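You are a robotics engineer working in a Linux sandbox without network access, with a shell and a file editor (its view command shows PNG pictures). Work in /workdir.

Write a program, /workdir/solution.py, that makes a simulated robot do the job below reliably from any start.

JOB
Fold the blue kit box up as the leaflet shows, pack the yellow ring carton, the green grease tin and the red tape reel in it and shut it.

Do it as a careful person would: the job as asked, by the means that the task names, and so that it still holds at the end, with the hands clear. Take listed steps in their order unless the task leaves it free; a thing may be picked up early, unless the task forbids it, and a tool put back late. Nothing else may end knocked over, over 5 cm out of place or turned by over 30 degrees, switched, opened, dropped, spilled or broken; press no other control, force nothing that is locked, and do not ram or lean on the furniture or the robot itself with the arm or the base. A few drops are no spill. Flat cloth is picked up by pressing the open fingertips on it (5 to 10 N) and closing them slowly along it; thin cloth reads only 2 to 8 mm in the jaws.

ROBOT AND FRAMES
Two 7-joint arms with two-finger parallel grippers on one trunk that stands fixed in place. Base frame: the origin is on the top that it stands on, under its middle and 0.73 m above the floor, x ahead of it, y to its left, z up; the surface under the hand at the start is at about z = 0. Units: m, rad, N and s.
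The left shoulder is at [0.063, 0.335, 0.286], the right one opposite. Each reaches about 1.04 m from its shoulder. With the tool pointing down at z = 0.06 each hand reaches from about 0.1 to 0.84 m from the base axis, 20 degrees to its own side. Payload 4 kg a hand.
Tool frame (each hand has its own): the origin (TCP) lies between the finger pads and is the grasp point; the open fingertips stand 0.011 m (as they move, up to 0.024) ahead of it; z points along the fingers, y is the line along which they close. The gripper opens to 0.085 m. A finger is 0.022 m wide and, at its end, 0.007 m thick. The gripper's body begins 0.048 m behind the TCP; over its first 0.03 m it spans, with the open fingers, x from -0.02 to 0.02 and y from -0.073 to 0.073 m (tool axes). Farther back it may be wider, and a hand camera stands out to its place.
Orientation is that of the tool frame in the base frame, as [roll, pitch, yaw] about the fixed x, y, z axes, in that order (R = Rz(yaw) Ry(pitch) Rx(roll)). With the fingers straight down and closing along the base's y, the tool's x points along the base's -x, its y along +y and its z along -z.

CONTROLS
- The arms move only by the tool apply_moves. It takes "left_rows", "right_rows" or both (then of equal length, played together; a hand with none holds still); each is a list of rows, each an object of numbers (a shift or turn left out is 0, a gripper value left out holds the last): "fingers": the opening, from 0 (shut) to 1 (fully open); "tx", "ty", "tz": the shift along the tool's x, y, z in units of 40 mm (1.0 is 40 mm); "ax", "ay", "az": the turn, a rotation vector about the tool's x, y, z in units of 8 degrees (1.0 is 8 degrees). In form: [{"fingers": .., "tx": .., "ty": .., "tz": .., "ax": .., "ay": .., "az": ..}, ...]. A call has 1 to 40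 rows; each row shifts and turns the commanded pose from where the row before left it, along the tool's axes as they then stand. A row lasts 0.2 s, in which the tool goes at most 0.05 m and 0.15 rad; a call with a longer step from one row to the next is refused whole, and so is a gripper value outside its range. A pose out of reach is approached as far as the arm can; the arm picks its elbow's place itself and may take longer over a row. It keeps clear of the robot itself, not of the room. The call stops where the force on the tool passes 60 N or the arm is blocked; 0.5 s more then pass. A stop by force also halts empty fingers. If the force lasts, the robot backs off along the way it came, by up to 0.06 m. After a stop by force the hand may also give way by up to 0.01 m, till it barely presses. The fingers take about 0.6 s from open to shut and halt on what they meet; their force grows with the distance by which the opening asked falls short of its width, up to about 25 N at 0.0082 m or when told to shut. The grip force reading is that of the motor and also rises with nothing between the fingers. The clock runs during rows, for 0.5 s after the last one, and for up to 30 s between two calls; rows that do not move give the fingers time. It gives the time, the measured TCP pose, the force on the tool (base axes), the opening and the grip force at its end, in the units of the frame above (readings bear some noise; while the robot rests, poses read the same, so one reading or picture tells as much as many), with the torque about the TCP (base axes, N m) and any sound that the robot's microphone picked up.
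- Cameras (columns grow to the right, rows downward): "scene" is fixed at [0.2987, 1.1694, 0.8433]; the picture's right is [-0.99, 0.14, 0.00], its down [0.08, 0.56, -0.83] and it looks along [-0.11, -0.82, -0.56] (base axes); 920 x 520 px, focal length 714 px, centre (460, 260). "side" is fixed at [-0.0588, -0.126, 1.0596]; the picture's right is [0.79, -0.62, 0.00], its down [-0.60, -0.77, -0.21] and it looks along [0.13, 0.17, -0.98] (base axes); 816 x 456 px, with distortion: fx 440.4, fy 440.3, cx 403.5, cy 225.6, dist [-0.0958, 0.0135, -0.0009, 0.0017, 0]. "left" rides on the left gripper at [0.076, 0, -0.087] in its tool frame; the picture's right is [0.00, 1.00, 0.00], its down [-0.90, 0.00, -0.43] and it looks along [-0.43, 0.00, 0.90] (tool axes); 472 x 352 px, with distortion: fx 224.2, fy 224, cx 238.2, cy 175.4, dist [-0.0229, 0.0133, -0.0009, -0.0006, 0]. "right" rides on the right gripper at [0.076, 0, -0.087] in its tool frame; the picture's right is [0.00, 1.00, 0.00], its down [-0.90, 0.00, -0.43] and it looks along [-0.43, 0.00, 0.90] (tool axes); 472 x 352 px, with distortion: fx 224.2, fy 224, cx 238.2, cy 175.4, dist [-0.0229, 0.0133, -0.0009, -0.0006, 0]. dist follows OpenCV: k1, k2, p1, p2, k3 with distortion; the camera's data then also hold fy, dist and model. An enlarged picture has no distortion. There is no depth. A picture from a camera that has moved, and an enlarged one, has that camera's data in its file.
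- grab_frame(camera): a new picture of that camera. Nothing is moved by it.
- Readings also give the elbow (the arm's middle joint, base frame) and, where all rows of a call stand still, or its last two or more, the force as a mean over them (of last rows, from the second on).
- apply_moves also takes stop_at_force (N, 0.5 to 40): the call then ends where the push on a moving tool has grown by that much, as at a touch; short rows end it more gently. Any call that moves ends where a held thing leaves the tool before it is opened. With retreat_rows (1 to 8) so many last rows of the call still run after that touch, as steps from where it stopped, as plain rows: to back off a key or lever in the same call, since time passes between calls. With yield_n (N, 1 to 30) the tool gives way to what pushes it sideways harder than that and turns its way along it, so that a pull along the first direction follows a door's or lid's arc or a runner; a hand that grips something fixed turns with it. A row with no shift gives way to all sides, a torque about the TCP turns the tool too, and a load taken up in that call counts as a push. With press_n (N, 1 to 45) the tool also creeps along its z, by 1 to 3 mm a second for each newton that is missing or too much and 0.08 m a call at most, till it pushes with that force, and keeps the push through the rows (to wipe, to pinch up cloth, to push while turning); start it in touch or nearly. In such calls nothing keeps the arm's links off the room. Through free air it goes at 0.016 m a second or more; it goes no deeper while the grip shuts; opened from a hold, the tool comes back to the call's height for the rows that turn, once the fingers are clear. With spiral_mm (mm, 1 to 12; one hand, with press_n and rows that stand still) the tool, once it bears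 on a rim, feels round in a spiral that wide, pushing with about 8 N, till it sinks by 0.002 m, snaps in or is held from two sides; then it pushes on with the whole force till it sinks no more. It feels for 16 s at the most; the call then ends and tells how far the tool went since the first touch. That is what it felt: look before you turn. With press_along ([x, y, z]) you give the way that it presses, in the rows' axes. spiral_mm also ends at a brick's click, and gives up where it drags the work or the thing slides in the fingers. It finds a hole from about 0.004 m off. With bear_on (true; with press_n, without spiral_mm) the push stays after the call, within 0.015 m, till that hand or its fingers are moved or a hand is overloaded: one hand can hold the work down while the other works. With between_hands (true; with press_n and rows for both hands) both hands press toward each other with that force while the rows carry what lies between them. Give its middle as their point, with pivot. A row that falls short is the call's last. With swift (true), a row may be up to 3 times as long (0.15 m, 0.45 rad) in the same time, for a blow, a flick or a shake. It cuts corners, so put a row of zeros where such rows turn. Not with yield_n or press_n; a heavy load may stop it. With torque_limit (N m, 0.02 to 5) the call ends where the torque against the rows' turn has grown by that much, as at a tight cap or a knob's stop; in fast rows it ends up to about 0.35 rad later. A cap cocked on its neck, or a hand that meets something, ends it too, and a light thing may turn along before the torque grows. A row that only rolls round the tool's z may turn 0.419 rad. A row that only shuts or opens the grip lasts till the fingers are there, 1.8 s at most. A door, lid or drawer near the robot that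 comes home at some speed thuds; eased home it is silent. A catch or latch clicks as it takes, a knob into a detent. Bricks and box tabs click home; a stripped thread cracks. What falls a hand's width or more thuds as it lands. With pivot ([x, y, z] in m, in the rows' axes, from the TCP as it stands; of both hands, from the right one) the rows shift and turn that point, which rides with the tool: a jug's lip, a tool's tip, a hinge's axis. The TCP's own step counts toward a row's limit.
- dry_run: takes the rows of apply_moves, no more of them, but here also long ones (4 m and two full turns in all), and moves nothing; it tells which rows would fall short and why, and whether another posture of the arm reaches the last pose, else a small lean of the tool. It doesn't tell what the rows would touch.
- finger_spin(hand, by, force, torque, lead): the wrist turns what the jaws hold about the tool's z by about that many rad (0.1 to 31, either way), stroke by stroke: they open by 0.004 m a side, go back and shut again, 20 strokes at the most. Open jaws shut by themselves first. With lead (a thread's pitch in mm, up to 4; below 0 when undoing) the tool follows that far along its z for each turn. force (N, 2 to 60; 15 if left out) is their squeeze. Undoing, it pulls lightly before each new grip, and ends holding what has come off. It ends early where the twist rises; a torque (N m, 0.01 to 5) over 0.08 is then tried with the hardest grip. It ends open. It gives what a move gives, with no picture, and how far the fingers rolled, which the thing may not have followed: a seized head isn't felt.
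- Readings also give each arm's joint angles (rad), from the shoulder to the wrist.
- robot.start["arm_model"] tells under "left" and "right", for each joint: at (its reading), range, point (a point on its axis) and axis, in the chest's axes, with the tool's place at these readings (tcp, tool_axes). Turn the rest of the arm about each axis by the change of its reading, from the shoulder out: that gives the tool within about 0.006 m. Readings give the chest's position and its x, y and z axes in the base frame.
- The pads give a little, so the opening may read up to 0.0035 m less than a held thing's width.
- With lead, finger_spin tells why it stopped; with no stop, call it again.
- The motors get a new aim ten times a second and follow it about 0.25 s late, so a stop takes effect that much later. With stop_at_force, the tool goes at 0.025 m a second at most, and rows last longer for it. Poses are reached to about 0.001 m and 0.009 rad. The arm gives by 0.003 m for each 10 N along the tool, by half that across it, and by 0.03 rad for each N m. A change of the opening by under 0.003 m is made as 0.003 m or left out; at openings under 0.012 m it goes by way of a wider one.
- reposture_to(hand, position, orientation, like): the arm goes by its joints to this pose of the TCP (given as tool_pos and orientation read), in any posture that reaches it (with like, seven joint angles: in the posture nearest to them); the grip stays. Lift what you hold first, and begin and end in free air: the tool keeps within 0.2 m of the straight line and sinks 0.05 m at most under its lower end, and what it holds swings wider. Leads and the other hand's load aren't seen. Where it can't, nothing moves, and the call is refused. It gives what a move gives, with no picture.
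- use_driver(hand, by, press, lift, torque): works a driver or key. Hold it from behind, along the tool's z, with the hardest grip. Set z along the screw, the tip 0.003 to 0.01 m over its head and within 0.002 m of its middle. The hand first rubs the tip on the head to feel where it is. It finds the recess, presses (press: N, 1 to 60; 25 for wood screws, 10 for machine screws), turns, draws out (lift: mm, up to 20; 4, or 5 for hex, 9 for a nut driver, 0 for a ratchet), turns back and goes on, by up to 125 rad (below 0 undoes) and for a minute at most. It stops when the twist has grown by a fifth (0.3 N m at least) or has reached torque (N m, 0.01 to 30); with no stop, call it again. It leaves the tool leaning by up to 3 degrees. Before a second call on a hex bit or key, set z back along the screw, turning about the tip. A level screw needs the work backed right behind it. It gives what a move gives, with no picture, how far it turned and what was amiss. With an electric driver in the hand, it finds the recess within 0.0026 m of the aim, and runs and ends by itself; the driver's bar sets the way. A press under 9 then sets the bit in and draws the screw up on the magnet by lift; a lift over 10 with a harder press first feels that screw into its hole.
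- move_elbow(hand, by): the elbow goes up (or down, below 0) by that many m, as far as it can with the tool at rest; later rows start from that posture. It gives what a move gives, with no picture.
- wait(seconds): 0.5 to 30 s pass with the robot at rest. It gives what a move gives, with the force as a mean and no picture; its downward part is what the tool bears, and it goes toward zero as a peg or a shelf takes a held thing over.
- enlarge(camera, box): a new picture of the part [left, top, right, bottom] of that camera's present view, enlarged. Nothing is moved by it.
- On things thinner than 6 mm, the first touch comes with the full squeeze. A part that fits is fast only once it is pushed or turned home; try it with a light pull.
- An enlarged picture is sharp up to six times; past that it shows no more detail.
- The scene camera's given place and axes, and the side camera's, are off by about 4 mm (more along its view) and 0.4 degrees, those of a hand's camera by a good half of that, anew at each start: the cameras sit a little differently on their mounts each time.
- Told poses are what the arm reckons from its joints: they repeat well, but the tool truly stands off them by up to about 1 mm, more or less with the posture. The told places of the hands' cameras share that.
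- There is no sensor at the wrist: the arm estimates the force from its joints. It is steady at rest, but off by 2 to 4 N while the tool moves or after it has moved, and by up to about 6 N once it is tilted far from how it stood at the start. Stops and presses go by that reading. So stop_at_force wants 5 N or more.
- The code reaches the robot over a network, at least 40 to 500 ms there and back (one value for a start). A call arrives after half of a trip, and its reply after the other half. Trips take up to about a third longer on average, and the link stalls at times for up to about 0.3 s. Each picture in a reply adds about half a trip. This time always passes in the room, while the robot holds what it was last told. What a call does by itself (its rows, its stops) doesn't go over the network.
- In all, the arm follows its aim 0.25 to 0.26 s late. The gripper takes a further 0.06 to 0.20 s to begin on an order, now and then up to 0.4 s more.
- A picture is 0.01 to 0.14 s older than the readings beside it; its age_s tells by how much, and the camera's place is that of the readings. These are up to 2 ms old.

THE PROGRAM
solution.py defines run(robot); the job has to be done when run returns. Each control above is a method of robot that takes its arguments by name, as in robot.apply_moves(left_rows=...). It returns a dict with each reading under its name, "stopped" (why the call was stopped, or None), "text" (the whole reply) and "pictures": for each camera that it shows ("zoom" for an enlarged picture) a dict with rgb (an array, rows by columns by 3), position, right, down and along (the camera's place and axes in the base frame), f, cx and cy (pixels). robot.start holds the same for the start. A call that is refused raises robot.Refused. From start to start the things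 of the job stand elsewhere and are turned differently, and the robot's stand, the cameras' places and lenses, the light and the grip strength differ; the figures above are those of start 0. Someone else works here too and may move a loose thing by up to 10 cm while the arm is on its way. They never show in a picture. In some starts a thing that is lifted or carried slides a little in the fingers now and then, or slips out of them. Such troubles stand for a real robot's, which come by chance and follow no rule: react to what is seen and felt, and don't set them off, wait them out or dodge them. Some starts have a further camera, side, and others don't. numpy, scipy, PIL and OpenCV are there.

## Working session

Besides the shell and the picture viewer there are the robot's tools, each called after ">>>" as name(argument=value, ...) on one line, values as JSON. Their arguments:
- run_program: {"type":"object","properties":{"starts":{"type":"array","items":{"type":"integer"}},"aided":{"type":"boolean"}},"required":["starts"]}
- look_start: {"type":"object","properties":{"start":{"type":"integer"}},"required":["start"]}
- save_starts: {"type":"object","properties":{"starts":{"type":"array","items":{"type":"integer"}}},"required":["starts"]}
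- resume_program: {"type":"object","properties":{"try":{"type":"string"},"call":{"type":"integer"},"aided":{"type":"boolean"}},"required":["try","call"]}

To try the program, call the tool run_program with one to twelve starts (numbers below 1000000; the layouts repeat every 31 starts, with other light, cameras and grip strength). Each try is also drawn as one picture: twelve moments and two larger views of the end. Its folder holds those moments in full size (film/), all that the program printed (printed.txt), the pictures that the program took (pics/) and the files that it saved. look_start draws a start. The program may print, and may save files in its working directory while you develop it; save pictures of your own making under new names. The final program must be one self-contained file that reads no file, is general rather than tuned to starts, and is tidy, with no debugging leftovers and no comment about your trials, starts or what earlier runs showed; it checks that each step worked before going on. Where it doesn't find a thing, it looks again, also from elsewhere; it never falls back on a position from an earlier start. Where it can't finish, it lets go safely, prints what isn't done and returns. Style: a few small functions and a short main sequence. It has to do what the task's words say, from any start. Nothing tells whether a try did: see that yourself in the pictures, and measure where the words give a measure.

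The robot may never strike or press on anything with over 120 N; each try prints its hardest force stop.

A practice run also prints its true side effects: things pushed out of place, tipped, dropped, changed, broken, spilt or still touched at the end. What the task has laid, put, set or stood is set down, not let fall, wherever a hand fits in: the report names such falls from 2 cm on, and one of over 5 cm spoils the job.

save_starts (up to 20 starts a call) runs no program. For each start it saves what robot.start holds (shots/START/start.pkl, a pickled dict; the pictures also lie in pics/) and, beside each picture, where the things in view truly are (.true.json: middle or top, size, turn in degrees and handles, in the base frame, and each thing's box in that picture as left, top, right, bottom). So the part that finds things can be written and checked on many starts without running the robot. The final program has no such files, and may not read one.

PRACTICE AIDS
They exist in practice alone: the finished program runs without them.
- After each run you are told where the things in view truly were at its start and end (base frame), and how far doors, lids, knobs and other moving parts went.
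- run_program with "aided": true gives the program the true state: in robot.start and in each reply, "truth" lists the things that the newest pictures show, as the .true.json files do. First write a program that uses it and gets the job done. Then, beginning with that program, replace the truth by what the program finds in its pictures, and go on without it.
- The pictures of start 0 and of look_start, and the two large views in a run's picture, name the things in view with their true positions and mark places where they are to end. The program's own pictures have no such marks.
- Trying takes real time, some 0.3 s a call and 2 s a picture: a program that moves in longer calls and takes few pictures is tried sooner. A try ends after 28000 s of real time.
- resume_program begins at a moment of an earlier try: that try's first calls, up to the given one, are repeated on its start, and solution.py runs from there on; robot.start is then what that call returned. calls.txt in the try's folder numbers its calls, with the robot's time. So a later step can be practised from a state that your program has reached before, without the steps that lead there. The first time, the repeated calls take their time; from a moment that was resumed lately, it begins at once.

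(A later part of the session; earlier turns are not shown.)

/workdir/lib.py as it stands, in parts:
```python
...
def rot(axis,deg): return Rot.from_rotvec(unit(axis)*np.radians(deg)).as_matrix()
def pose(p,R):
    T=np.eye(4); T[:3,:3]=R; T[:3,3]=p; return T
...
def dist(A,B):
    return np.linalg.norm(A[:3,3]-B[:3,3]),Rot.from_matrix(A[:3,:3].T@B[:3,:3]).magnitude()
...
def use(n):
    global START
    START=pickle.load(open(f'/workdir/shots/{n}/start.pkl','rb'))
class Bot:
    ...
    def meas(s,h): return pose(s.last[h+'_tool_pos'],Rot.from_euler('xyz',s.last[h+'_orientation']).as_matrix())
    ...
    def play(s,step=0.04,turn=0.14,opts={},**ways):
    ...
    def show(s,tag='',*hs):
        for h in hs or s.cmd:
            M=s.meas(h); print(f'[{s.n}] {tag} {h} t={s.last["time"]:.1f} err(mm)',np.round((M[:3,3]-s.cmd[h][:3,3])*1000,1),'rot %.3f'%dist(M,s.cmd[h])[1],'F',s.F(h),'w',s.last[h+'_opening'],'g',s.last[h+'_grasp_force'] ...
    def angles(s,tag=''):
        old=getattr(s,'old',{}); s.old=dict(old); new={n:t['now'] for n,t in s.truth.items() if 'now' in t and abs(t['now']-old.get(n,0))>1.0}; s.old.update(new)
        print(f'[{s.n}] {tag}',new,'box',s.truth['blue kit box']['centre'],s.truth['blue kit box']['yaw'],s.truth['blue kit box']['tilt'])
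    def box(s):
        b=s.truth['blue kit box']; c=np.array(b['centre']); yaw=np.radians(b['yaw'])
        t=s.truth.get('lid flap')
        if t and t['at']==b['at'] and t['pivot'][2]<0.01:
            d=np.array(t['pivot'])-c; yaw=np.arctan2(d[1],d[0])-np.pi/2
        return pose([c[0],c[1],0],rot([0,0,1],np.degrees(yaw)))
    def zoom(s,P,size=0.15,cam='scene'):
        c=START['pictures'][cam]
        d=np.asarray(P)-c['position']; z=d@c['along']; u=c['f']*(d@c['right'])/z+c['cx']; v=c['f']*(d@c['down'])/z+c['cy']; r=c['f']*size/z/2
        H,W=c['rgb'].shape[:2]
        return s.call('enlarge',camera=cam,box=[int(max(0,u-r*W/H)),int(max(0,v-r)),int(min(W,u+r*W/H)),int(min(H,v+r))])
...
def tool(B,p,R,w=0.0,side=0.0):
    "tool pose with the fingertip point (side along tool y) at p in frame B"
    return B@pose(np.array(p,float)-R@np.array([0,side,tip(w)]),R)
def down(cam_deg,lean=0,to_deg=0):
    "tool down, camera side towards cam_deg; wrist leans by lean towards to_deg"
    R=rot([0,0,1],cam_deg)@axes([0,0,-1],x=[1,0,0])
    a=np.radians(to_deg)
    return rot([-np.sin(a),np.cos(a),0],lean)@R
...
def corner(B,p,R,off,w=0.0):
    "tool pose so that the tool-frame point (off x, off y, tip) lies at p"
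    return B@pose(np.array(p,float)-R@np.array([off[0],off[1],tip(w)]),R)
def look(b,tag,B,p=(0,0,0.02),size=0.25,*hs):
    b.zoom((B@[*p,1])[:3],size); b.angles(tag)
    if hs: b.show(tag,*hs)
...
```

View /workdir/v/m.png

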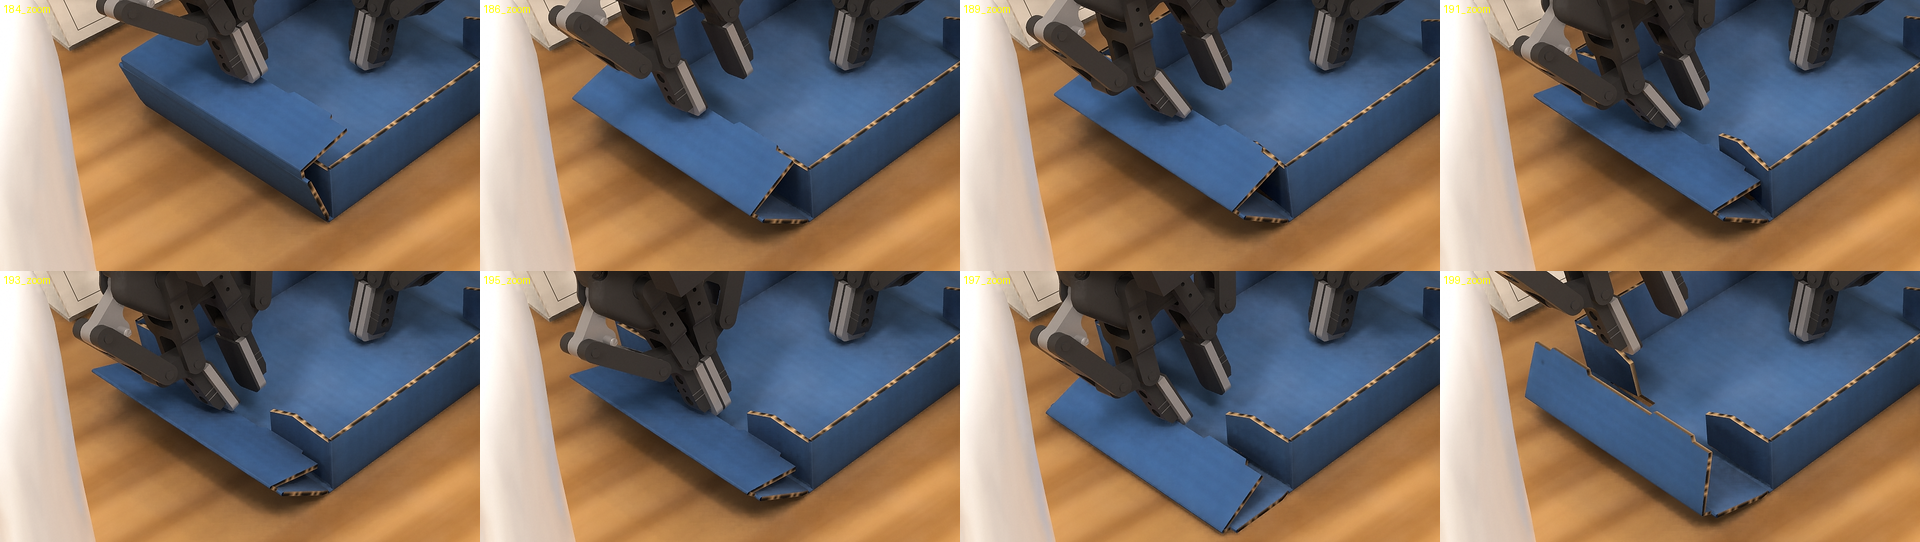

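```bash
cd /workdir && cat > exp/e16.py <<'EOF'
def front2(b,h,B,cam,roll,pre=0.0055):
    Hf=B@pose([0,-0.0816,0],rot([0,0,1],-90)); L=0.082; w=0.06; out=Hf[:3,0]
    R=rot([1,0,0],roll)@down(90*cam,4,0); sg=np.sign((R@[0,1,0])[0]); low=-np.sign(R[2,0])*0.011
    C=lambda x,z:corner(Hf,[x,0,z],R,(low,sg*w/2),w)
    see=lambda t:look(b,t,Hf,(0.03,0,0.03),0.16,h)
    b.play(**{h:[(C(L+0.008,0.07),w),C(L+0.008,0.012)]})
    b.play(**{h:[C(L+0.008,0.002),C(L+0.008,-0.001)]},step=0.006); b.show('down',h)
    b.play(**{h:[C(L-0.005,-0.001)]},step=0.004); see('touch')
    e=(b.meas(h)[:3,3]-b.cmd[h][:3,3])@out
    x0=L-0.005+e-pre; print('e',e,'x0',x0)
    b.play(**{h:[C(x0,-0.001)]},step=0.004); see('loaded')
    arc=lambda t:C(x0-(L+0.002)*(1-np.cos(np.radians(t)))-0.0012*min(1,t/15),L*np.sin(np.radians(t))*0.97-0.001)
    for ts in ((2,4,6,8,10),(12,14,16),(18,20,22),(25,28,31),(34,37,40)):
        b.play(**{h:[arc(t) for t in ts]},step=0.006); see(ts[-1])
    b.play(**{h:[C(0.095,0.04),C(0.095,0.001)]},step=0.012); see('free')
def run(robot):
    use(8)
    b=Bot(robot); b.zoom([0.25,0.0,0],0.3); B=b.box(); h='left'
    b.play(left=[tool(B,[0.0,-0.17,0.1],down(180,5,180))])
    front2(b,h,B,-1,12)
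EOF
./mk exp/e16.py
```

```text
(no output)
```

>>> resume_program(try="027_start8", call=107, aided=true)

```text
start 8: the program ran to its end; ended at 211 s after 20 calls; force stops 0; side effects: kit box is still touched; picture: runs/031_start8/film.png
truly, at the start (base frame, m): blue kit box middle [0.214, 0.049, 0.002], turned -172.0 degrees; yellow ring carton middle [0.186, 0.325, 0.009], turned 36.0 degrees; blue kit box inside top [0.214, 0.047, 0.003], turned -172.0 degrees; green grease tin middle [0.176, -0.363, 0.009], turned 133.0 degrees; red tape reel middle [0.038, -0.222, 0.009], turned 64.0 degrees; leaflet middle [0.511, -0.101, 0.133], turned -90.0 degrees; blue kit box left lid wing middle [0.332, -0.137, 0.002], turned to 0.0 degrees (shut 90.0, open 0.0); blue kit box lid flap middle [0.253, -0.237, 0.002], turned to 0.0 degrees (shut 90.0, open 0.0); blue kit box lid middle [0.241, -0.147, 0.002], turned to 0.0 degrees (shut 90.0, open 0.0); blue kit box left front ear middle [0.3, 0.164, 0.002], turned to 0.0 degrees (shut 90.0, open 0.0); blue kit box left side middle [0.314, 0.063, 0.002], turned to 0.0 degrees (shut 90.0, open 0.0); blue kit box left back ear middle [0.327, -0.037, 0.002], turned to 0.0 degrees (shut 90.0, open 0.0); blue kit box front wall middle [0.2, 0.149, 0.002], turned to -0.0 degrees (shut 90.0, open 0.0); blue kit box wall top middle [0.197, 0.172, 0.002], turned to 0.0 degrees (shut 90.0, open 0.0); blue kit box inner wall middle [0.194, 0.194, 0.002], turned to 0.0 degrees (shut 90.0, open 0.0); blue kit box right lid wing middle [0.15, -0.162, 0.002], turned to 0.0 degrees (shut 90.0, open 0.0)
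truly, at the end (base frame, m): blue kit box middle [0.259, 0.018, 0.001], turned -176.0 degrees; yellow ring carton middle [0.186, 0.325, 0.009], turned 36.0 degrees; blue kit box inside top [0.26, 0.016, 0.003], turned -176.0 degrees; green grease tin middle [0.176, -0.363, 0.009], turned 133.0 degrees; red tape reel middle [0.038, -0.222, 0.009], turned 64.0 degrees; blue kit box inner wall middle [0.25, 0.164, 0.003], turned to -1.4 degrees (shut 90.0, open 0.0); blue kit box wall top middle [0.251, 0.142, 0.002], turned to 4.5 degrees (shut 90.0, open 0.0); blue kit box front wall middle [0.253, 0.119, 0.002], turned to 0.0 degrees (shut 90.0, open 0.0); blue kit box back wall middle [0.266, -0.083, 0.002], turned to 0.3 degrees (shut 90.0, open 0.0); blue kit box left back ear middle [0.326, -0.056, 0.023], turned to 90.0 degrees (shut 90.0, open 0.0); blue kit box right back ear middle [0.204, -0.065, 0.022], turned to 87.0 degrees (shut 90.0, open 0.0); blue kit box right front ear middle [0.196, 0.093, 0.023], turned to 87.7 degrees (shut 90.0, open 0.0); blue kit box left side middle [0.343, 0.024, 0.021], turned to 84.9 degrees (shut 90.0, open 0.0); blue kit box right side middle [0.177, 0.012, 0.021], turned to 86.0 degrees (shut 90.0, open 0.0); blue kit box left front ear middle [0.313, 0.1, 0.023], turned to 88.9 degrees (shut 90.0, open 0.0); blue kit box lid middle [0.273, -0.179, 0.002], turned to -0.3 degrees (shut 90.0, open 0.0)
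truly, parts that move: blue kit box left lid wing turns from 90 (shut) to 0 (open) degrees: 0 at the start, 0 to 0 on the way, 0 at the end; blue kit box lid flap turns from 90 (shut) to 0 (open) degrees: 0 at the start, 0 to 0 on the way, 0 at the end; blue kit box lid turns from 90 (shut) to 0 (open) degrees: 0 at the start, -0.3 to 0 on the way, -0.3 at the end; blue kit box left front ear turns from 90 (shut) to 0 (open) degrees: 0 at the start, 0 to 89 on the way, 88.9 at the end; blue kit box left side turns from 90 (shut) to 0 (open) degrees: 0 at the start, 0 to 84.9 on the way, 84.9 at the end; blue kit box left back ear turns from 90 (shut) to 0 (open) degrees: 0 at the start, 0 to 90 on the way, 90 at the end; blue kit box front wall turns from 90 (shut) to 0 (open) degrees: -0 at the start, -0 to 15.3 on the way, 0 at the end; blue kit box wall top turns from 90 (shut) to 0 (open) degrees: 0 at the start, 0 to 19.7 on the way, 4.5 at the end
cmd restored (188.5, (0.3616, 0.0846, 0.095), (0.2623, -0.0194, 0.0283)) (188.5, (0.3615, 0.0847, 0.095), (0.2623, -0.0191, 0.0282))
[4] down left t=195.2 err(mm) [ 0.2 -0.5  1.1] rot 0.004 F [-0.9 -2.1  1.4] w 0.0605 g 0.1
[6] touch {'left back ear': 90.0, 'right back ear': 87.0, 'left front ear': 89.0, 'left side': 84.9, 'right side': 86.0, 'right front ear': 87.7} box [0.26, 0.019, 0.001] -176.0 0
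[6] touch left t=196.8 err(mm) [-0.2  3.3  0.9] rot 0.012 F [-0.6  8.8  2.4] w 0.0624 g 5.6
e 0.00326564493380379 x0 0.07476564493380379
[8] loaded {} box [0.259, 0.018, 0.001] -176.0 0
[8] loaded left t=198.3 err(mm) [-0.9  4.8  0.2] rot 0.016 F [ 1.6 11.7  2.7] w 0.0627 g 6.7
[10] 10 {'front wall': 3.6, 'wall top': 7.1, 'inner wall': 6.7} box [0.259, 0.018, 0.001] -176.0 0
[10] 10 left t=200.5 err(mm) [-1.2  4.5  0.6] rot 0.017 F [ 0.2 11.1  2.3] w 0.0627 g 6.8
[12] 16 {'front wall': 6.4, 'wall top': 10.5, 'inner wall': 9.7} box [0.259, 0.018, 0.001] -176.0 0
[12] 16 left t=202.4 err(mm) [-1.2  4.2  0.8] rot 0.017 F [-0.5  8.9  1.8] w 0.0627 g 6.1
[14] 22 {'front wall': 9.9, 'wall top': 13.1, 'inner wall': 12.0} box [0.259, 0.018, 0.001] -176.0 0
[14] 22 left t=204.2 err(mm) [-1.1  3.8  0.6] rot 0.017 F [-0.2  8.3  2.8] w 0.0624 g 5.6
[16] 31 {'front wall': 15.3, 'wall top': 19.7, 'inner wall': 13.9} box [0.259, 0.018, 0.001] -176.0 0
[16] 31 left t=206.0 err(mm) [-1.1  2.9  1.3] rot 0.012 F [0.1 5.4 2.4] w 0.0619 g 4.3
[18] 40 {'front wall': 0.0, 'wall top': 4.5, 'inner wall': -1.4} box [0.259, 0.018, 0.001] -176.0 0
[18] 40 left t=207.9 err(mm) [-0.3 -0.2  1.3] rot 0.004 F [ 0.7 -2.3 -0.6] w 0.0599 g 0.2
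[20] free {} box [0.259, 0.018, 0.001] -176.0 0
[20] free left t=210.8 err(mm) [-0.4 -0.5  0.7] rot 0.005 F [-0.2 -0.5  0.3] w 0.0599 g 0.1
```

```bash
cd /workdir && cat > exp/e16.py <<'EOF'
def front2(b,h,B,cam,roll,pre=0.007):
    Hf=B@pose([0,-0.0816,0],rot([0,0,1],-90)); L=0.082; w=0.06; out=Hf[:3,0]
    R=rot([1,0,0],roll)@down(90*cam,4,0); sg=np.sign((R@[0,1,0])[0]); low=-np.sign(R[2,0])*0.011
    C=lambda x,z:corner(Hf,[x,0,z],R,(low,sg*w/2),w)
    see=lambda t:look(b,t,Hf,(0.02,0,0.04),0.16,h)
    b.play(**{h:[(C(L+0.008,0.07),w),C(L+0.008,0.012)]})
    b.play(**{h:[C(L+0.008,0.002),C(L+0.008,-0.0015),C(L-0.010,-0.0015)]},step=0.005); see('loaded')
    x0=L-0.010
    arc=lambda t:C(x0-0.043*(1-np.cos(np.radians(t)))-0.001*min(1,t/15),0.043*np.sin(np.radians(t))*0.88-0.001)
    b.play(**{h:[arc(t) for t in range(5,41,5)]},step=0.006); see(40)
    b.play(**{h:[C(0.09,0.025),C(0.09,0.0)]},step=0.012); see('free')
    for P in (((79,0),(76.5,10),(70.5,22)),((62,33),(52.5,43),(42,50)),((20,55),(0,57)),((-10,55),(-17,48)),((-20,40),)):
        b.play(**{h:[C(x/1000,z/1000) for x,z in P]},step=0.006); see(P[-1])
    b.play(**{h:[C(x/1000,z/1000) for x,z in((-12,52),(0,57),(23,55),(55,55),(55,90))]},step=0.02); see('free')
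def roll2(b,h,B,cam,roll,tl=8):
    Hf=B@pose([0,-0.0816,0],rot([0,0,1],-90))
    R=rot([1,0,0],roll)@down(90*cam,tl,0); sg=np.sign((R@[0,1,0])[0])
    see=lambda t:look(b,t,Hf,(0,0,0.03),0.16,h)
    D=lambda x,z,w:(corner(Hf,[x/1000,0,z/1000],R,(0,-sg*w/2000),w/1000),w/1000)   # inner face of the inner pad
    b.play(**{h:[D(60,90,0),D(60,90,0),D(60,50,0)]})
    b.play(**{h:[D(30,52,0),D(7,58,0),D(-12,58,0),D(-24,53,0)]},step=0.01); see('closed')
    for x,z,w in ((-24,53,33),(-26,42,33),(-25,33,30),(-21,25,25),(-15,19,19),(-7.5,16,0)):
        r=b.play(**{h:[D(x,z,w)]*3 if w else [(D(x,z,8)[0],0.0)]*3},step=0.004); see((x,z,w))
        if 'lick' in r['text']: print(r['text'][-200:])
    b.play(**{h:[D(-18,18,28)]*3}); see('open')
    b.play(**{h:[D(-10,80,28)]}); see('out')
def run(robot):
    use(8)
    b=Bot(robot); b.zoom([0.25,0.0,0],0.3); B=b.box(); h='left'
    b.play(left=[tool(B,[0.0,-0.17,0.1],down(180,5,180))])
    front2(b,h,B,-1,12)
    roll2(b,h,b.box(),-1,12)
EOF
./mk exp/e16.py
```

```text
(no output)
```

>>> resume_program(try="027_start8", call=107, aided=true)

```text
start 8: the program ran to its end; ended at 239 s after 40 calls; force stops 0; side effects: kit box is still touched; picture: runs/032_start8/film.png
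truly, at the start (base frame, m): blue kit box middle [0.214, 0.049, 0.002], turned -172.0 degrees; yellow ring carton middle [0.186, 0.325, 0.009], turned 36.0 degrees; blue kit box inside top [0.214, 0.047, 0.003], turned -172.0 degrees; green grease tin middle [0.176, -0.363, 0.009], turned 133.0 degrees; red tape reel middle [0.038, -0.222, 0.009], turned 64.0 degrees; leaflet middle [0.511, -0.101, 0.133], turned -90.0 degrees; blue kit box left lid wing middle [0.332, -0.137, 0.002], turned to 0.0 degrees (shut 90.0, open 0.0); blue kit box lid flap middle [0.253, -0.237, 0.002], turned to 0.0 degrees (shut 90.0, open 0.0); blue kit box lid middle [0.241, -0.147, 0.002], turned to 0.0 degrees (shut 90.0, open 0.0); blue kit box left front ear middle [0.3, 0.164, 0.002], turned to 0.0 degrees (shut 90.0, open 0.0); blue kit box left side middle [0.314, 0.063, 0.002], turned to 0.0 degrees (shut 90.0, open 0.0); blue kit box left back ear middle [0.327, -0.037, 0.002], turned to 0.0 degrees (shut 90.0, open 0.0); blue kit box front wall middle [0.2, 0.149, 0.002], turned to -0.0 degrees (shut 90.0, open 0.0); blue kit box wall top middle [0.197, 0.172, 0.002], turned to 0.0 degrees (shut 90.0, open 0.0); blue kit box inner wall middle [0.194, 0.194, 0.002], turned to 0.0 degrees (shut 90.0, open 0.0); blue kit box right lid wing middle [0.15, -0.162, 0.002], turned to 0.0 degrees (shut 90.0, open 0.0)
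truly, at the end (base frame, m): blue kit box middle [0.26, 0.018, 0.001], turned -176.0 degrees; yellow ring carton middle [0.186, 0.325, 0.009], turned 36.0 degrees; blue kit box inside top [0.26, 0.016, 0.003], turned -176.0 degrees; green grease tin middle [0.176, -0.363, 0.009], turned 133.0 degrees; red tape reel middle [0.038, -0.222, 0.009], turned 64.0 degrees; blue kit box inner wall middle [0.252, 0.122, 0.04], turned to 11.4 degrees (shut 90.0, open 0.0); blue kit box back wall middle [0.267, -0.083, 0.002], turned to 0.3 degrees (shut 90.0, open 0.0); blue kit box left back ear middle [0.327, -0.056, 0.024], turned to 90.0 degrees (shut 90.0, open 0.0); blue kit box right back ear middle [0.203, -0.066, 0.024], turned to 86.9 degrees (shut 90.0, open 0.0); blue kit box wall top middle [0.252, 0.133, 0.021], turned to 86.6 degrees (shut 90.0, open 0.0); blue kit box left side middle [0.344, 0.024, 0.021], turned to 81.3 degrees (shut 90.0, open 0.0); blue kit box right side middle [0.176, 0.012, 0.021], turned to 81.8 degrees (shut 90.0, open 0.0); blue kit box front wall middle [0.253, 0.117, 0.009], turned to 23.7 degrees (shut 90.0, open 0.0); blue kit box left front ear middle [0.315, 0.1, 0.024], turned to 89.0 degrees (shut 90.0, open 0.0); blue kit box right front ear middle [0.194, 0.092, 0.024], turned to 87.8 degrees (shut 90.0, open 0.0); blue kit box lid middle [0.274, -0.179, 0.002], turned to -0.3 degrees (shut 90.0, open 0.0)
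truly, parts that move: blue kit box left lid wing turns from 90 (shut) to 0 (open) degrees: 0 at the start, 0 to 0 on the way, 0 at the end; blue kit box lid flap turns from 90 (shut) to 0 (open) degrees: 0 at the start, 0 to 0 on the way, 0 at the end; blue kit box lid turns from 90 (shut) to 0 (open) degrees: 0 at the start, -0.3 to 0 on the way, -0.3 at the end; blue kit box left front ear turns from 90 (shut) to 0 (open) degrees: 0 at the start, 0 to 125.1 on the way, 89 at the end; blue kit box left side turns from 90 (shut) to 0 (open) degrees: 0 at the start, 0 to 85.9 on the way, 81.3 at the end; blue kit box left back ear turns from 90 (shut) to 0 (open) degrees: 0 at the start, 0 to 90 on the way, 90 at the end; blue kit box front wall turns from 90 (shut) to 0 (open) degrees: -0 at the start, -0.1 to 65.1 on the way, 23.7 at the end; blue kit box wall top turns from 90 (shut) to 0 (open) degrees: 0 at the start, 0 to 149.3 on the way, 86.6 at the end
0, 40) left t=213.7 err(mm) [-0.4  2.7  5.9] rot 0.026 F [-2.3 15.2 15.4] w 0.0613 g 0.8
[21] free {'left front ear': 89.0, 'front wall': 29.8, 'wall top': 43.4, 'inner wall': 11.5} box [0.26, 0.017, 0.001] -176.0 0
[21] free left t=216.5 err(mm) [-0.1 -1.   1.2] rot 0.001 F [ 0.2 -2.9 -0.6] w 0.0608 g 0.1
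[24] closed {'front wall': 65.0, 'wall top': 80.4, 'inner wall': 18.8} box [0.26, 0.017, 0.001] -176.0 0
[24] closed left t=221.3 err(mm) [-0.5 -1.4  0.8] rot 0.007 F [-1.6  0.8  2.3] w 0.0 g 19.0
[26] (-24, 53, 33) {'front wall': 28.5, 'wall top': 90.5} box [0.26, 0.017, 0.001] -176.0 0
[26] (-24, 53, 33) left t=223.9 err(mm) [-0.4 -1.4  1.3] rot 0.002 F [-0.9 -1.9  3.3] w 0.0333 g 0.0
[28] (-26, 42, 33) {'left front ear': 90.2, 'front wall': 21.5, 'wall top': 106.4, 'inner wall': 20.1} box [0.26, 0.017, 0.001] -176.0 0
[28] (-26, 42, 33) left t=226.2 err(mm) [-0.2 -0.5  2.1] rot 0.003 F [-2.2 -0.6  6.4] w 0.0336 g 1.0
[30] (-25, 33, 30) {'left front ear': 100.2, 'right front ear': 100.3, 'front wall': 17.5, 'wall top': 122.4} box [0.26, 0.017, 0.001] -176.0 0
[30] (-25, 33, 30) left t=228.6 err(mm) [-0.3 -1.   1.8] rot 0.003 F [-0.2 -2.4  3.2] w 0.0305 g 0.1
[32] (-21, 25, 25) {'left front ear': 108.4, 'left side': 83.6, 'right side': 84.4, 'right front ear': 109.0, 'front wall': 14.1, 'wall top': 134.3} box [0.26, 0.017, 0.001] -176.0 0
[32] (-21, 25, 25) left t=230.6 err(mm) [-0.3 -1.7  2.3] rot 0.002 F [-1.9 -0.9  4. ] w 0.0249 g 0.0
[34] (-15, 19, 19) {'left front ear': 114.5, 'right front ear': 115.1, 'front wall': 13.0, 'wall top': 142.4} box [0.26, 0.017, 0.001] -176.0 0
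[34] (-15, 19, 19) left t=232.7 err(mm) [-0.8 -1.5  2.6] rot 0.002 F [-2.6 -2.1  5.2] w 0.0188 g 0.1
[36] (-7.5, 16, 0) {'left front ear': 125.1, 'left side': 82.3, 'right side': 83.0, 'right front ear': 125.7, 'front wall': 19.9, 'wall top': 145.0, 'inner wall': 19.0} box [0.26, 0.018, 0.001] -176.0 0
[36] (-7.5, 16, 0) left t=234.5 err(mm) [-0.6 -1.8  1.9] rot 0.002 F [-1.1 -1.5  1.7] w 0.0 g 21.0
[38] open {'left front ear': 117.6, 'right front ear': 118.0, 'front wall': 12.8, 'wall top': 149.3} box [0.26, 0.018, 0.001] -176.0 0
[38] open left t=236.8 err(mm) [-0.1 -1.2  1.4] rot 0.004 F [-0.3 -2.5 -0.4] w 0.0277 g 0.0
[40] out {'left front ear': 89.0, 'right side': 81.8, 'right front ear': 87.8, 'front wall': 23.7, 'wall top': 86.6, 'inner wall': 11.4} box [0.26, 0.018, 0.001] -176.0 0
[40] out left t=238.5 err(mm) [-0.8 -1.3  1.1] rot 0.003 F [-1.4 -0.6  0. ] w 0.028 g 0.0
```

```bash
cd /workdir && cut -c1-170 $(ls -d runs/*|tail -1)/printed.txt | sed 's/box \[.*//' | head -24
```

```text
cmd restored (188.5, (0.3616, 0.0846, 0.095), (0.2623, -0.0194, 0.0283)) (188.5, (0.3615, 0.0847, 0.095), (0.2623, -0.0191, 0.0282))
[5] loaded {'left back ear': 90.0, 'right back ear': 87.0, 'left front ear': 89.0, 'left side': 84.9, 'right side': 86.0, 'right front ear': 87.7} 
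[5] loaded left t=196.5 err(mm) [-1.8  5.9  0.6] rot 0.018 F [-3.2 17.   0.5] w 0.0641 g 8.6
[7] 40 {'wall top': 18.9, 'inner wall': 25.3} 
[7] 40 left t=199.3 err(mm) [-2.1  5.6  2.1] rot 0.024 F [-0.6 11.7  7.5] w 0.0641 g 8.4
[9] free {'wall top': 4.9, 'inner wall': 8.4} 
[9] free left t=201.7 err(mm) [-0.3 -0.6  0.9] rot 0.003 F [ 0.5 -0.4  1.5] w 0.0608 g 0.1
[11] (70.5, 22) {'front wall': 8.7, 'wall top': 13.0, 'inner wall': 16.9} 
[11] (70.5, 22) left t=204.2 err(mm) [-0.4  0.4  1.6] rot 0.007 F [-0.2  3.2  0.7] w 0.0616 g 2.7
[13] (42, 50) {'front wall': 24.9, 'wall top': 31.2, 'inner wall': 25.5} 
[13] (42, 50) left t=207.2 err(mm) [-0.4  0.3  1.4] rot 0.006 F [-1.4  1.9  0.7] w 0.0616 g 2.5
[15] (0, 57) {'front wall': 49.4, 'wall top': 60.0} 
[15] (0, 57) left t=210.1 err(mm) [-0.2 -0.3  1.4] rot 0.007 F [-2.1  1.3  4. ] w 0.0616 g 1.6
[17] (-17, 48) {'front wall': 58.6, 'wall top': 75.9, 'inner wall': 24.3} 
[17] (-17, 48) left t=212.1 err(mm) [-0.3  2.2  3.1] rot 0.014 F [-2.4  8.8  7.6] w 0.0608 g 0.6
[19] (-20, 40) {'left front ear': 91.2, 'wall top': 85.6} 
[19] (-20, 40) left t=213.7 err(mm) [-0.4  2.7  5.9] rot 0.026 F [-2.3 15.2 15.4] w 0.0613 g 0.8
[21] free {'left front ear': 89.0, 'front wall': 29.8, 'wall top': 43.4, 'inner wall': 11.5} 
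[21] free left t=216.5 err(mm) [-0.1 -1.   1.2] rot 0.001 F [ 0.2 -2.9 -0.6] w 0.0608 g 0.1
[24] closed {'front wall': 65.0, 'wall top': 80.4, 'inner wall': 18.8} 
[24] closed left t=221.3 err(mm) [-0.5 -1.4  0.8] rot 0.007 F [-1.6  0.8  2.3] w 0.0 g 19.0
[26] (-24, 53, 33) {'front wall': 28.5, 'wall top': 90.5} 
[26] (-24, 53, 33) left t=223.9 err(mm) [-0.4 -1.4  1.3] rot 0.002 F [-0.9 -1.9  3.3] w 0.0333 g 0.0
[28] (-26, 42, 33) {'left front ear': 90.2, 'front wall': 21.5, 'wall top': 106.4, 'inner wall': 20.1} 
```

```bash
cd /workdir && cat > exp/e17.py <<'EOF'
def roll3(b,h,B,cam,roll):
    Hf=B@pose([0,-0.0816,0],rot([0,0,1],-90))
    see=lambda t:look(b,t,Hf,(0,0,0.03),0.16,h)
    def O(x,z,w,tl,shut=False):
        R=rot([1,0,0],roll)@down(90*cam,tl,0); sg=np.sign((R@[0,1,0])[0])
        return (corner(Hf,[x/1000,0,z/1000],R,(0,sg*w/2000),w/1000),0.0 if shut else w/1000)
    b.play(**{h:[O(55,90,62,13),O(55,90,62,13),O(55,8,62,13)]})
    b.play(**{h:[O(x,z,62,13) for x,z in((38,8),(30,18),(20,27),(10,33),(0.5,35))]},step=0.008); see('up')
    b.play(**{h:[O(0.5,35,w,13) for w in (56,50,44,38,34,34)]}); see('over')
    for P in (((0.5,30,34,9),(0.5,25,31,6)),((0.5,21,27,3),(0.5,18,22,0)),((0.5,15,17,-2),(0.5,14,13,-2)),((0.5,14,10,-2,True),)*2):
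        r=b.play(**{h:[O(*p) for p in P for _ in (0,1)]},step=0.004); see(P[-1])
        print(r['text'][-120:].replace('\n','|'))
    b.play(**{h:[O(6,14,22,-2)]*3}); see('open')
    b.play(**{h:[O(6,80,22,-2)]}); see('out')
def run(robot):
    use(8)
    b=Bot(robot); b.zoom([0.25,0.0,0],0.3); B=b.box(); h='left'
    roll3(b,h,b.box(),-1,12)
EOF
./mk exp/e17.py; tail -3 runs/032_start8/calls.txt
```

```text
145 237.1 s enlarge
146 238.5 s apply_moves
147 238.8 s enlarge
```

>>> resume_program(try="032_start8", call=146, aided=true)

```text
start 8: the program ran to its end; ended at 262 s after 18 calls; force stops 0; side effects: kit box is still touched; kit box front is still touched; kit box inner is still touched; picture: runs/033_start8/film.png
truly, at the start (base frame, m): blue kit box middle [0.214, 0.049, 0.002], turned -172.0 degrees; yellow ring carton middle [0.186, 0.325, 0.009], turned 36.0 degrees; blue kit box inside top [0.214, 0.047, 0.003], turned -172.0 degrees; green grease tin middle [0.176, -0.363, 0.009], turned 133.0 degrees; red tape reel middle [0.038, -0.222, 0.009], turned 64.0 degrees; leaflet middle [0.511, -0.101, 0.133], turned -90.0 degrees; blue kit box left lid wing middle [0.332, -0.137, 0.002], turned to 0.0 degrees (shut 90.0, open 0.0); blue kit box lid flap middle [0.253, -0.237, 0.002], turned to 0.0 degrees (shut 90.0, open 0.0); blue kit box lid middle [0.241, -0.147, 0.002], turned to 0.0 degrees (shut 90.0, open 0.0); blue kit box left front ear middle [0.3, 0.164, 0.002], turned to 0.0 degrees (shut 90.0, open 0.0); blue kit box left side middle [0.314, 0.063, 0.002], turned to 0.0 degrees (shut 90.0, open 0.0); blue kit box left back ear middle [0.327, -0.037, 0.002], turned to 0.0 degrees (shut 90.0, open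 0.0); blue kit box front wall middle [0.2, 0.149, 0.002], turned to -0.0 degrees (shut 90.0, open 0.0); blue kit box wall top middle [0.197, 0.172, 0.002], turned to 0.0 degrees (shut 90.0, open 0.0); blue kit box inner wall middle [0.194, 0.194, 0.002], turned to 0.0 degrees (shut 90.0, open 0.0); blue kit box right lid wing middle [0.15, -0.162, 0.002], turned to 0.0 degrees (shut 90.0, open 0.0)
truly, at the end (base frame, m): blue kit box middle [0.26, 0.019, 0.002], turned -176.0 degrees; yellow ring carton middle [0.186, 0.325, 0.009], turned 36.0 degrees; blue kit box inside top [0.26, 0.017, 0.003], turned -176.0 degrees; green grease tin middle [0.176, -0.363, 0.009], turned 133.0 degrees; red tape reel middle [0.038, -0.222, 0.009], turned 64.0 degrees; blue kit box wall top middle [0.255, 0.098, 0.041], turned to 84.3 degrees (shut 90.0, open 0.0); blue kit box inner wall middle [0.256, 0.086, 0.025], turned to 69.2 degrees (shut 90.0, open 0.0); blue kit box front wall middle [0.255, 0.101, 0.021], turned to 87.6 degrees (shut 90.0, open 0.0); blue kit box left front ear middle [0.313, 0.101, 0.022], turned to 89.3 degrees (shut 90.0, open 0.0); blue kit box right front ear middle [0.197, 0.093, 0.022], turned to 89.3 degrees (shut 90.0, open 0.0); blue kit box back wall middle [0.267, -0.082, 0.002], turned to 0.3 degrees (shut 90.0, open 0.0); blue kit box left back ear middle [0.325, -0.055, 0.022], turned to 89.9 degrees (shut 90.0, open 0.0); blue kit box right back ear middle [0.206, -0.064, 0.022], turned to 86.9 degrees (shut 90.0, open 0.0); blue kit box left side middle [0.342, 0.024, 0.021], turned to 88.2 degrees (shut 90.0, open 0.0); blue kit box right side middle [0.178, 0.013, 0.021], turned to 88.2 degrees (shut 90.0, open 0.0); blue kit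 box lid middle [0.273, -0.178, 0.002], turned to -0.4 degrees (shut 90.0, open 0.0)
truly, parts that move: blue kit box left lid wing turns from 90 (shut) to 0 (open) degrees: 0 at the start, 0 to 0 on the way, 0 at the end; blue kit box lid flap turns from 90 (shut) to 0 (open) degrees: 0 at the start, 0 to 0 on the way, 0 at the end; blue kit box lid turns from 90 (shut) to 0 (open) degrees: 0 at the start, -0.4 to 0 on the way, -0.4 at the end; blue kit box left front ear turns from 90 (shut) to 0 (open) degrees: 0 at the start, 0 to 125.1 on the way, 89.3 at the end; blue kit box left side turns from 90 (shut) to 0 (open) degrees: 0 at the start, 0 to 90.2 on the way, 88.2 at the end; blue kit box left back ear turns from 90 (shut) to 0 (open) degrees: 0 at the start, 0 to 90 on the way, 89.9 at the end; blue kit box front wall turns from 90 (shut) to 0 (open) degrees: -0 at the start, -0.1 to 88.7 on the way, 87.6 at the end; blue kit box wall top turns from 90 (shut) to 0 (open) degrees: 0 at the start, 0 to 149.3 on the way, 84.3 at the end
.0, 'right side': 82.4, 'front wall': 88.7, 'left front ear': 106.6, 'right front ear': 104.8} box [0.26, 0.018, 0.001] -176.0 0
[4] up left t=244.0 err(mm) [-0.7  0.4 -0.6] rot 0.006 F [-2.4  2.9 -4. ] w 0.0627 g 2.5
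[6] over {'inner wall': 16.0, 'wall top': 73.8, 'front wall': 82.3, 'left front ear': 95.7, 'right front ear': 93.8} box [0.26, 0.018, 0.001] -176.0 0
[6] over left t=246.3 err(mm) [-0.7 -1.3 -0.6] rot 0.002 F [-3.8 -0.1  0.2] w 0.0459 g 23.4
[8] (0.5, 25, 31, 6) {'inner wall': 20.3, 'wall top': 83.4, 'left side': 87.3, 'right side': 87.2, 'front wall': 80.6, 'left front ear': 94.0, 'right front ear': 91.9} box [0.26, 0.018, 0.001] -176.0 0
[8] (0.5, 25, 31, 6) left t=248.8 err(mm) [ 0.7 -0.9  5.3] rot 0.009 F [-2.7  3.3 14.1] w 0.0451 g 20.2
1, -3.491]|chest position: [-0.0001, 0.0, 0.2858]|chest axes: [[1.0, 0.0, 0.0004], [0.0, 1.0, 0.0], [-0.0004, 0.0, 1.0]]
[10] (0.5, 18, 22, 0) {'inner wall': 31.1, 'wall top': 85.9, 'left side': 90.2, 'right side': 89.8, 'left front ear': 89.8, 'right front ear': 88.8} box [0.26, 0.018, 0.001] -176.0 0
[10] (0.5, 18, 22, 0) left t=251.5 err(mm) [ 0.8 -3.4  7.5] rot 0.004 F [-1.4 -1.2 18.5] w 0.0437 g 22.2
1, -3.491]|chest position: [-0.0001, 0.0, 0.2858]|chest axes: [[1.0, 0.0, 0.0004], [0.0, 1.0, 0.0], [-0.0004, 0.0, 1.0]]
[12] (0.5, 14, 13, -2) {'inner wall': 63.1, 'wall top': 70.9, 'front wall': 82.4} box [0.26, 0.018, 0.001] -176.0 0
[12] (0.5, 14, 13, -2) left t=254.0 err(mm) [ 1.7 -6.   2.8] rot 0.010 F [-0.4 -7.4  4.4] w 0.0384 g 21.2
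1, -3.491]|chest position: [-0.0001, 0.0, 0.2858]|chest axes: [[1.0, 0.0, 0.0003], [0.0, 1.0, 0.0], [-0.0003, 0.0, 1.0]]
[14] (0.5, 14, 10, -2, True) {'inner wall': 76.7, 'wall top': 61.3} box [0.26, 0.019, 0.001] -176.0 0
[14] (0.5, 14, 10, -2, True) left t=256.5 err(mm) [ 1.8 -5.7  2. ] rot 0.012 F [ 0.4 -6.6  2.6] w 0.0364 g 21.5
1, -3.491]|chest position: [-0.0001, 0.0, 0.2858]|chest axes: [[1.0, 0.0, 0.0003], [0.0, 1.0, 0.0], [-0.0003, 0.0, 1.0]]
[16] open {'inner wall': 109.0, 'wall top': 38.1, 'front wall': 85.8} box [0.26, 0.019, 0.001] -176.0 0
[16] open left t=259.3 err(mm) [ 1.9 -3.8 -0.4] rot 0.014 F [ 1.2 -7.   2.3] w 0.0305 g 17.2
  stopped: stopped in row 1 (left hand): the held thing left the tool; the commanded pose is now the 
[18] out {'inner wall': 69.2, 'wall top': 84.3, 'left side': 88.2, 'right side': 88.2, 'front wall': 87.6} box [0.26, 0.019, 0.002] -176.0 0
[18] out left t=260.9 err(mm) [0. 0. 0.] rot 0.000 F [ 0.3 -1.5 -0.4] w 0.0213 g 1.1
```

```bash
cd /workdir && python - <<'EOF'
s=open('exp/e16.py').read()
a=s.index("    for P in (((79,0)"); b=s.index("def roll2")
s=s[:a]+'''    for P in (((79,0),(76.5,10),(70.5,21),(62,28)),((50,30),(30,30),(0,30))):
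        b.play(**{h:[C(x/1000,z/1000) for x,z in P]},step=0.008); see(P[-1])
    b.play(**{h:[C(x/1000,z/1000) for x,z in((55,30),(55,90))]},step=0.02); see('free')
'''+s[b:]
a=s.index("    b.play(**{h:[D(60,90,0)"); b=s.index("def run")
s=s[:a]+'''    b.play(**{h:[D(62,90,0),D(62,90,0),D(62,30,0)]})
    b.play(**{h:[D(13,30,0)]},step=0.012); see('low')
    b.play(**{h:[D(12,50,0),D(4,55,0),D(-5,55,0)]},step=0.006); see('mid')
    b.play(**{h:[D(-12,53,0),D(-18,50,0)]},step=0.006); see('closed')
    for x,z,w in ((-18,50,36),(-24,41,36),(-24,32,30),(-21,24,24),(-15,18,17),(-7.5,14,0)):
        r=b.play(**{h:[D(x,z,w)]*3 if w else [(D(x,z,8)[0],0.0)]*3},step=0.004); see((x,z,w))
        if 'lick' in r['text']: print(r['text'][:200])
    b.play(**{h:[D(-14,16,22)]*3}); see('open')
    b.play(**{h:[D(-14,80,22)]}); see('out')
'''+s[b:]
s=s.replace("tl=8","tl=0").replace("; see('loaded')","").replace("; see(40)","")
open('exp/e16.py','w').write(s)
s=open('lib.py').read()
s=s.replace("""print(f'[{s.n}] {tag}',new,'box',s.truth['blue kit box']['centre'],s.truth['blue kit box']['yaw'],s.truth['blue kit box']['tilt'])""","""bx=s.truth['blue kit box']; bx=(bx['centre'],bx['yaw'],bx['tilt']); ch=bx!=getattr(s,'bx',0); s.bx=bx
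        print(f'[{s.n}] {tag}',' '.join(f"{''.join(w[0] for w in n.split())}={v:.0f}" for n,v in new.items()),bx if ch else '')""")
s=s.replace("""print(f'[{s.n}] {tag} {h} t={s.last["time"]:.1f} err(mm)',""","""print(f'    {h[0]} e',""").replace("""'rot %.3f'%dist(M,s.cmd[h])[1],""","")
open('lib.py','w').write(s)
EOF
./mk exp/e16.py
```

```text
(no output)
```

>>> resume_program(try="027_start8", call=107, aided=true)

```text
start 8: the program ran to its end; ended at 235 s after 36 calls; force stops 0; side effects: kit box is still touched; picture: runs/034_start8/film.png
truly, at the start (base frame, m): blue kit box middle [0.214, 0.049, 0.002], turned -172.0 degrees; yellow ring carton middle [0.186, 0.325, 0.009], turned 36.0 degrees; blue kit box inside top [0.214, 0.047, 0.003], turned -172.0 degrees; green grease tin middle [0.176, -0.363, 0.009], turned 133.0 degrees; red tape reel middle [0.038, -0.222, 0.009], turned 64.0 degrees; leaflet middle [0.511, -0.101, 0.133], turned -90.0 degrees; blue kit box left lid wing middle [0.332, -0.137, 0.002], turned to 0.0 degrees (shut 90.0, open 0.0); blue kit box lid flap middle [0.253, -0.237, 0.002], turned to 0.0 degrees (shut 90.0, open 0.0); blue kit box lid middle [0.241, -0.147, 0.002], turned to 0.0 degrees (shut 90.0, open 0.0); blue kit box left front ear middle [0.3, 0.164, 0.002], turned to 0.0 degrees (shut 90.0, open 0.0); blue kit box left side middle [0.314, 0.063, 0.002], turned to 0.0 degrees (shut 90.0, open 0.0); blue kit box left back ear middle [0.327, -0.037, 0.002], turned to 0.0 degrees (shut 90.0, open 0.0); blue kit box front wall middle [0.2, 0.149, 0.002], turned to -0.0 degrees (shut 90.0, open 0.0); blue kit box wall top middle [0.197, 0.172, 0.002], turned to 0.0 degrees (shut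 90.0, open 0.0); blue kit box inner wall middle [0.194, 0.194, 0.002], turned to 0.0 degrees (shut 90.0, open 0.0); blue kit box right lid wing middle [0.15, -0.162, 0.002], turned to 0.0 degrees (shut 90.0, open 0.0)
truly, at the end (base frame, m): blue kit box middle [0.26, 0.018, 0.001], turned -176.0 degrees; yellow ring carton middle [0.186, 0.325, 0.009], turned 36.0 degrees; blue kit box inside top [0.26, 0.016, 0.003], turned -176.0 degrees; green grease tin middle [0.176, -0.363, 0.009], turned 133.0 degrees; red tape reel middle [0.038, -0.222, 0.009], turned 64.0 degrees; blue kit box back wall middle [0.267, -0.083, 0.002], turned to 0.3 degrees (shut 90.0, open 0.0); blue kit box left back ear middle [0.326, -0.056, 0.023], turned to 90.0 degrees (shut 90.0, open 0.0); blue kit box right back ear middle [0.205, -0.066, 0.022], turned to 86.9 degrees (shut 90.0, open 0.0); blue kit box left side middle [0.343, 0.024, 0.021], turned to 84.9 degrees (shut 90.0, open 0.0); blue kit box right side middle [0.177, 0.012, 0.021], turned to 86.0 degrees (shut 90.0, open 0.0); blue kit box left front ear middle [0.313, 0.1, 0.023], turned to 88.9 degrees (shut 90.0, open 0.0); blue kit box right front ear middle [0.195, 0.093, 0.023], turned to 87.7 degrees (shut 90.0, open 0.0); blue kit box inner wall middle [0.25, 0.154, 0.019], turned to 57.5 degrees (shut 90.0, open 0.0); blue kit box front wall middle [0.252, 0.119, 0.002], turned to -0.0 degrees (shut 90.0, open 0.0); blue kit box wall top middle [0.251, 0.142, 0.002], turned to 4.2 degrees (shut 90.0, open 0.0); blue kit box lid middle [0.274, -0.179, 0.002], turned to -0.3 degrees (shut 90.0, open 0.0)
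truly, parts that move: blue kit box left lid wing turns from 90 (shut) to 0 (open) degrees: 0 at the start, 0 to 0 on the way, 0 at the end; blue kit box lid flap turns from 90 (shut) to 0 (open) degrees: 0 at the start, 0 to 0 on the way, 0 at the end; blue kit box lid turns from 90 (shut) to 0 (open) degrees: 0 at the start, -0.3 to 0 on the way, -0.3 at the end; blue kit box left front ear turns from 90 (shut) to 0 (open) degrees: 0 at the start, 0 to 89 on the way, 88.9 at the end; blue kit box left side turns from 90 (shut) to 0 (open) degrees: 0 at the start, 0 to 84.9 on the way, 84.9 at the end; blue kit box left back ear turns from 90 (shut) to 0 (open) degrees: 0 at the start, 0 to 90 on the way, 90 at the end; blue kit box front wall turns from 90 (shut) to 0 (open) degrees: -0 at the start, -0.2 to 8.2 on the way, -0 at the end; blue kit box wall top turns from 90 (shut) to 0 (open) degrees: 0 at the start, 0 to 17.4 on the way, 4.2 at the end
cmd restored (188.5, (0.3616, 0.0846, 0.095), (0.2623, -0.0194, 0.0283)) (188.5, (0.3615, 0.0847, 0.095), (0.2623, -0.0191, 0.0282))
[7] free lbe=90 rbe=87 lfe=89 ls=85 rs=86 rfe=88 wt=3 iw=9 ([0.259, 0.017, 0.001], -176.0, 0)
    l e [-0.6 -0.3  1.3] F [ 0.3 -0.1  0.3] w 0.0608 g 0.1
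[9] (62, 28) fw=8 wt=17 iw=27 
    l e [-0.2  2.3  1.7] F [1.1 6.4 2.8] w 0.0624 g 5.1
[11] (0, 30) fw=-0 wt=5 iw=58 
    l e [-0.  -1.3  0.9] F [-1.2 -1.7  0.4] w 0.0608 g 0.1
[13] free iw=56 
    l e [-0.3 -1.2  1.2] F [-1.1 -1.8 -0.3] w 0.0608 g 0.0
[16] low wt=4 iw=58 
    l e [-0.3 -1.1  1.1] F [-0.1 -1.4  2.7] w 0.0 g 18.2
[18] mid  
    l e [ 0.4 -1.7  1.4] F [ 1.1 -2.3  0.7] w 0.0 g 18.0
[20] closed  
    l e [ 0.2 -1.2  0.9] F [-0.3  0.9  1.3] w 0.0 g 18.9
[22] (-18, 50, 36)  ([0.26, 0.017, 0.001], -176.0, 0)
    l e [-0.1 -1.5  0.8] F [-0.6 -0.4  0.1] w 0.0361 g 0.0
[24] (-24, 41, 36)  
    l e [-0.2 -1.3  1.7] F [ 1.8 -2.6  0.3] w 0.0361 g 0.1
[26] (-24, 32, 30)  ([0.26, 0.018, 0.001], -176.0, 0)
    l e [ 0.2 -1.4  1. ] F [-0.9 -2.6 -0.2] w 0.0291 g 0.0
[28] (-21, 24, 24)  
    l e [-0.  -0.8  1.2] F [-1.5 -1.7  0.8] w 0.0241 g 0.1
[30] (-15, 18, 17)  
    l e [ 0.3 -1.2  1.1] F [-0.8  0.1  1.4] w 0.0168 g 0.1
[32] (-7.5, 14, 0)  
    l e [-0.2 -1.4  1.8] F [-0.4 -0.8  0.7] w 0.0 g 20.6
[34] open  
    l e [-0.3 -1.8  1.7] F [-0.3 -1.8  0.2] w 0.0221 g 0.0
[36] out  
    l e [-0.  -1.4  2.3] F [-1.4 -2.  -0.4] w 0.0221 g 0.1
```

```bash
cd /workdir && python - <<'EOF'
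s=open('exp/e16.py').read()
s=s.replace("for P in (((79,0),(76.5,10),(70.5,21),(62,28)),((50,30),(30,30),(0,30))):","for P in (((79,0),(76.5,10),(70.5,22),(62,34),(52.5,44),(42,52),(36,55)),((35,24),),((20,28),(0,30))):")
open('exp/e16.py','w').write(s)
EOF
./mk exp/e16.py
```

```text
(no output)
```

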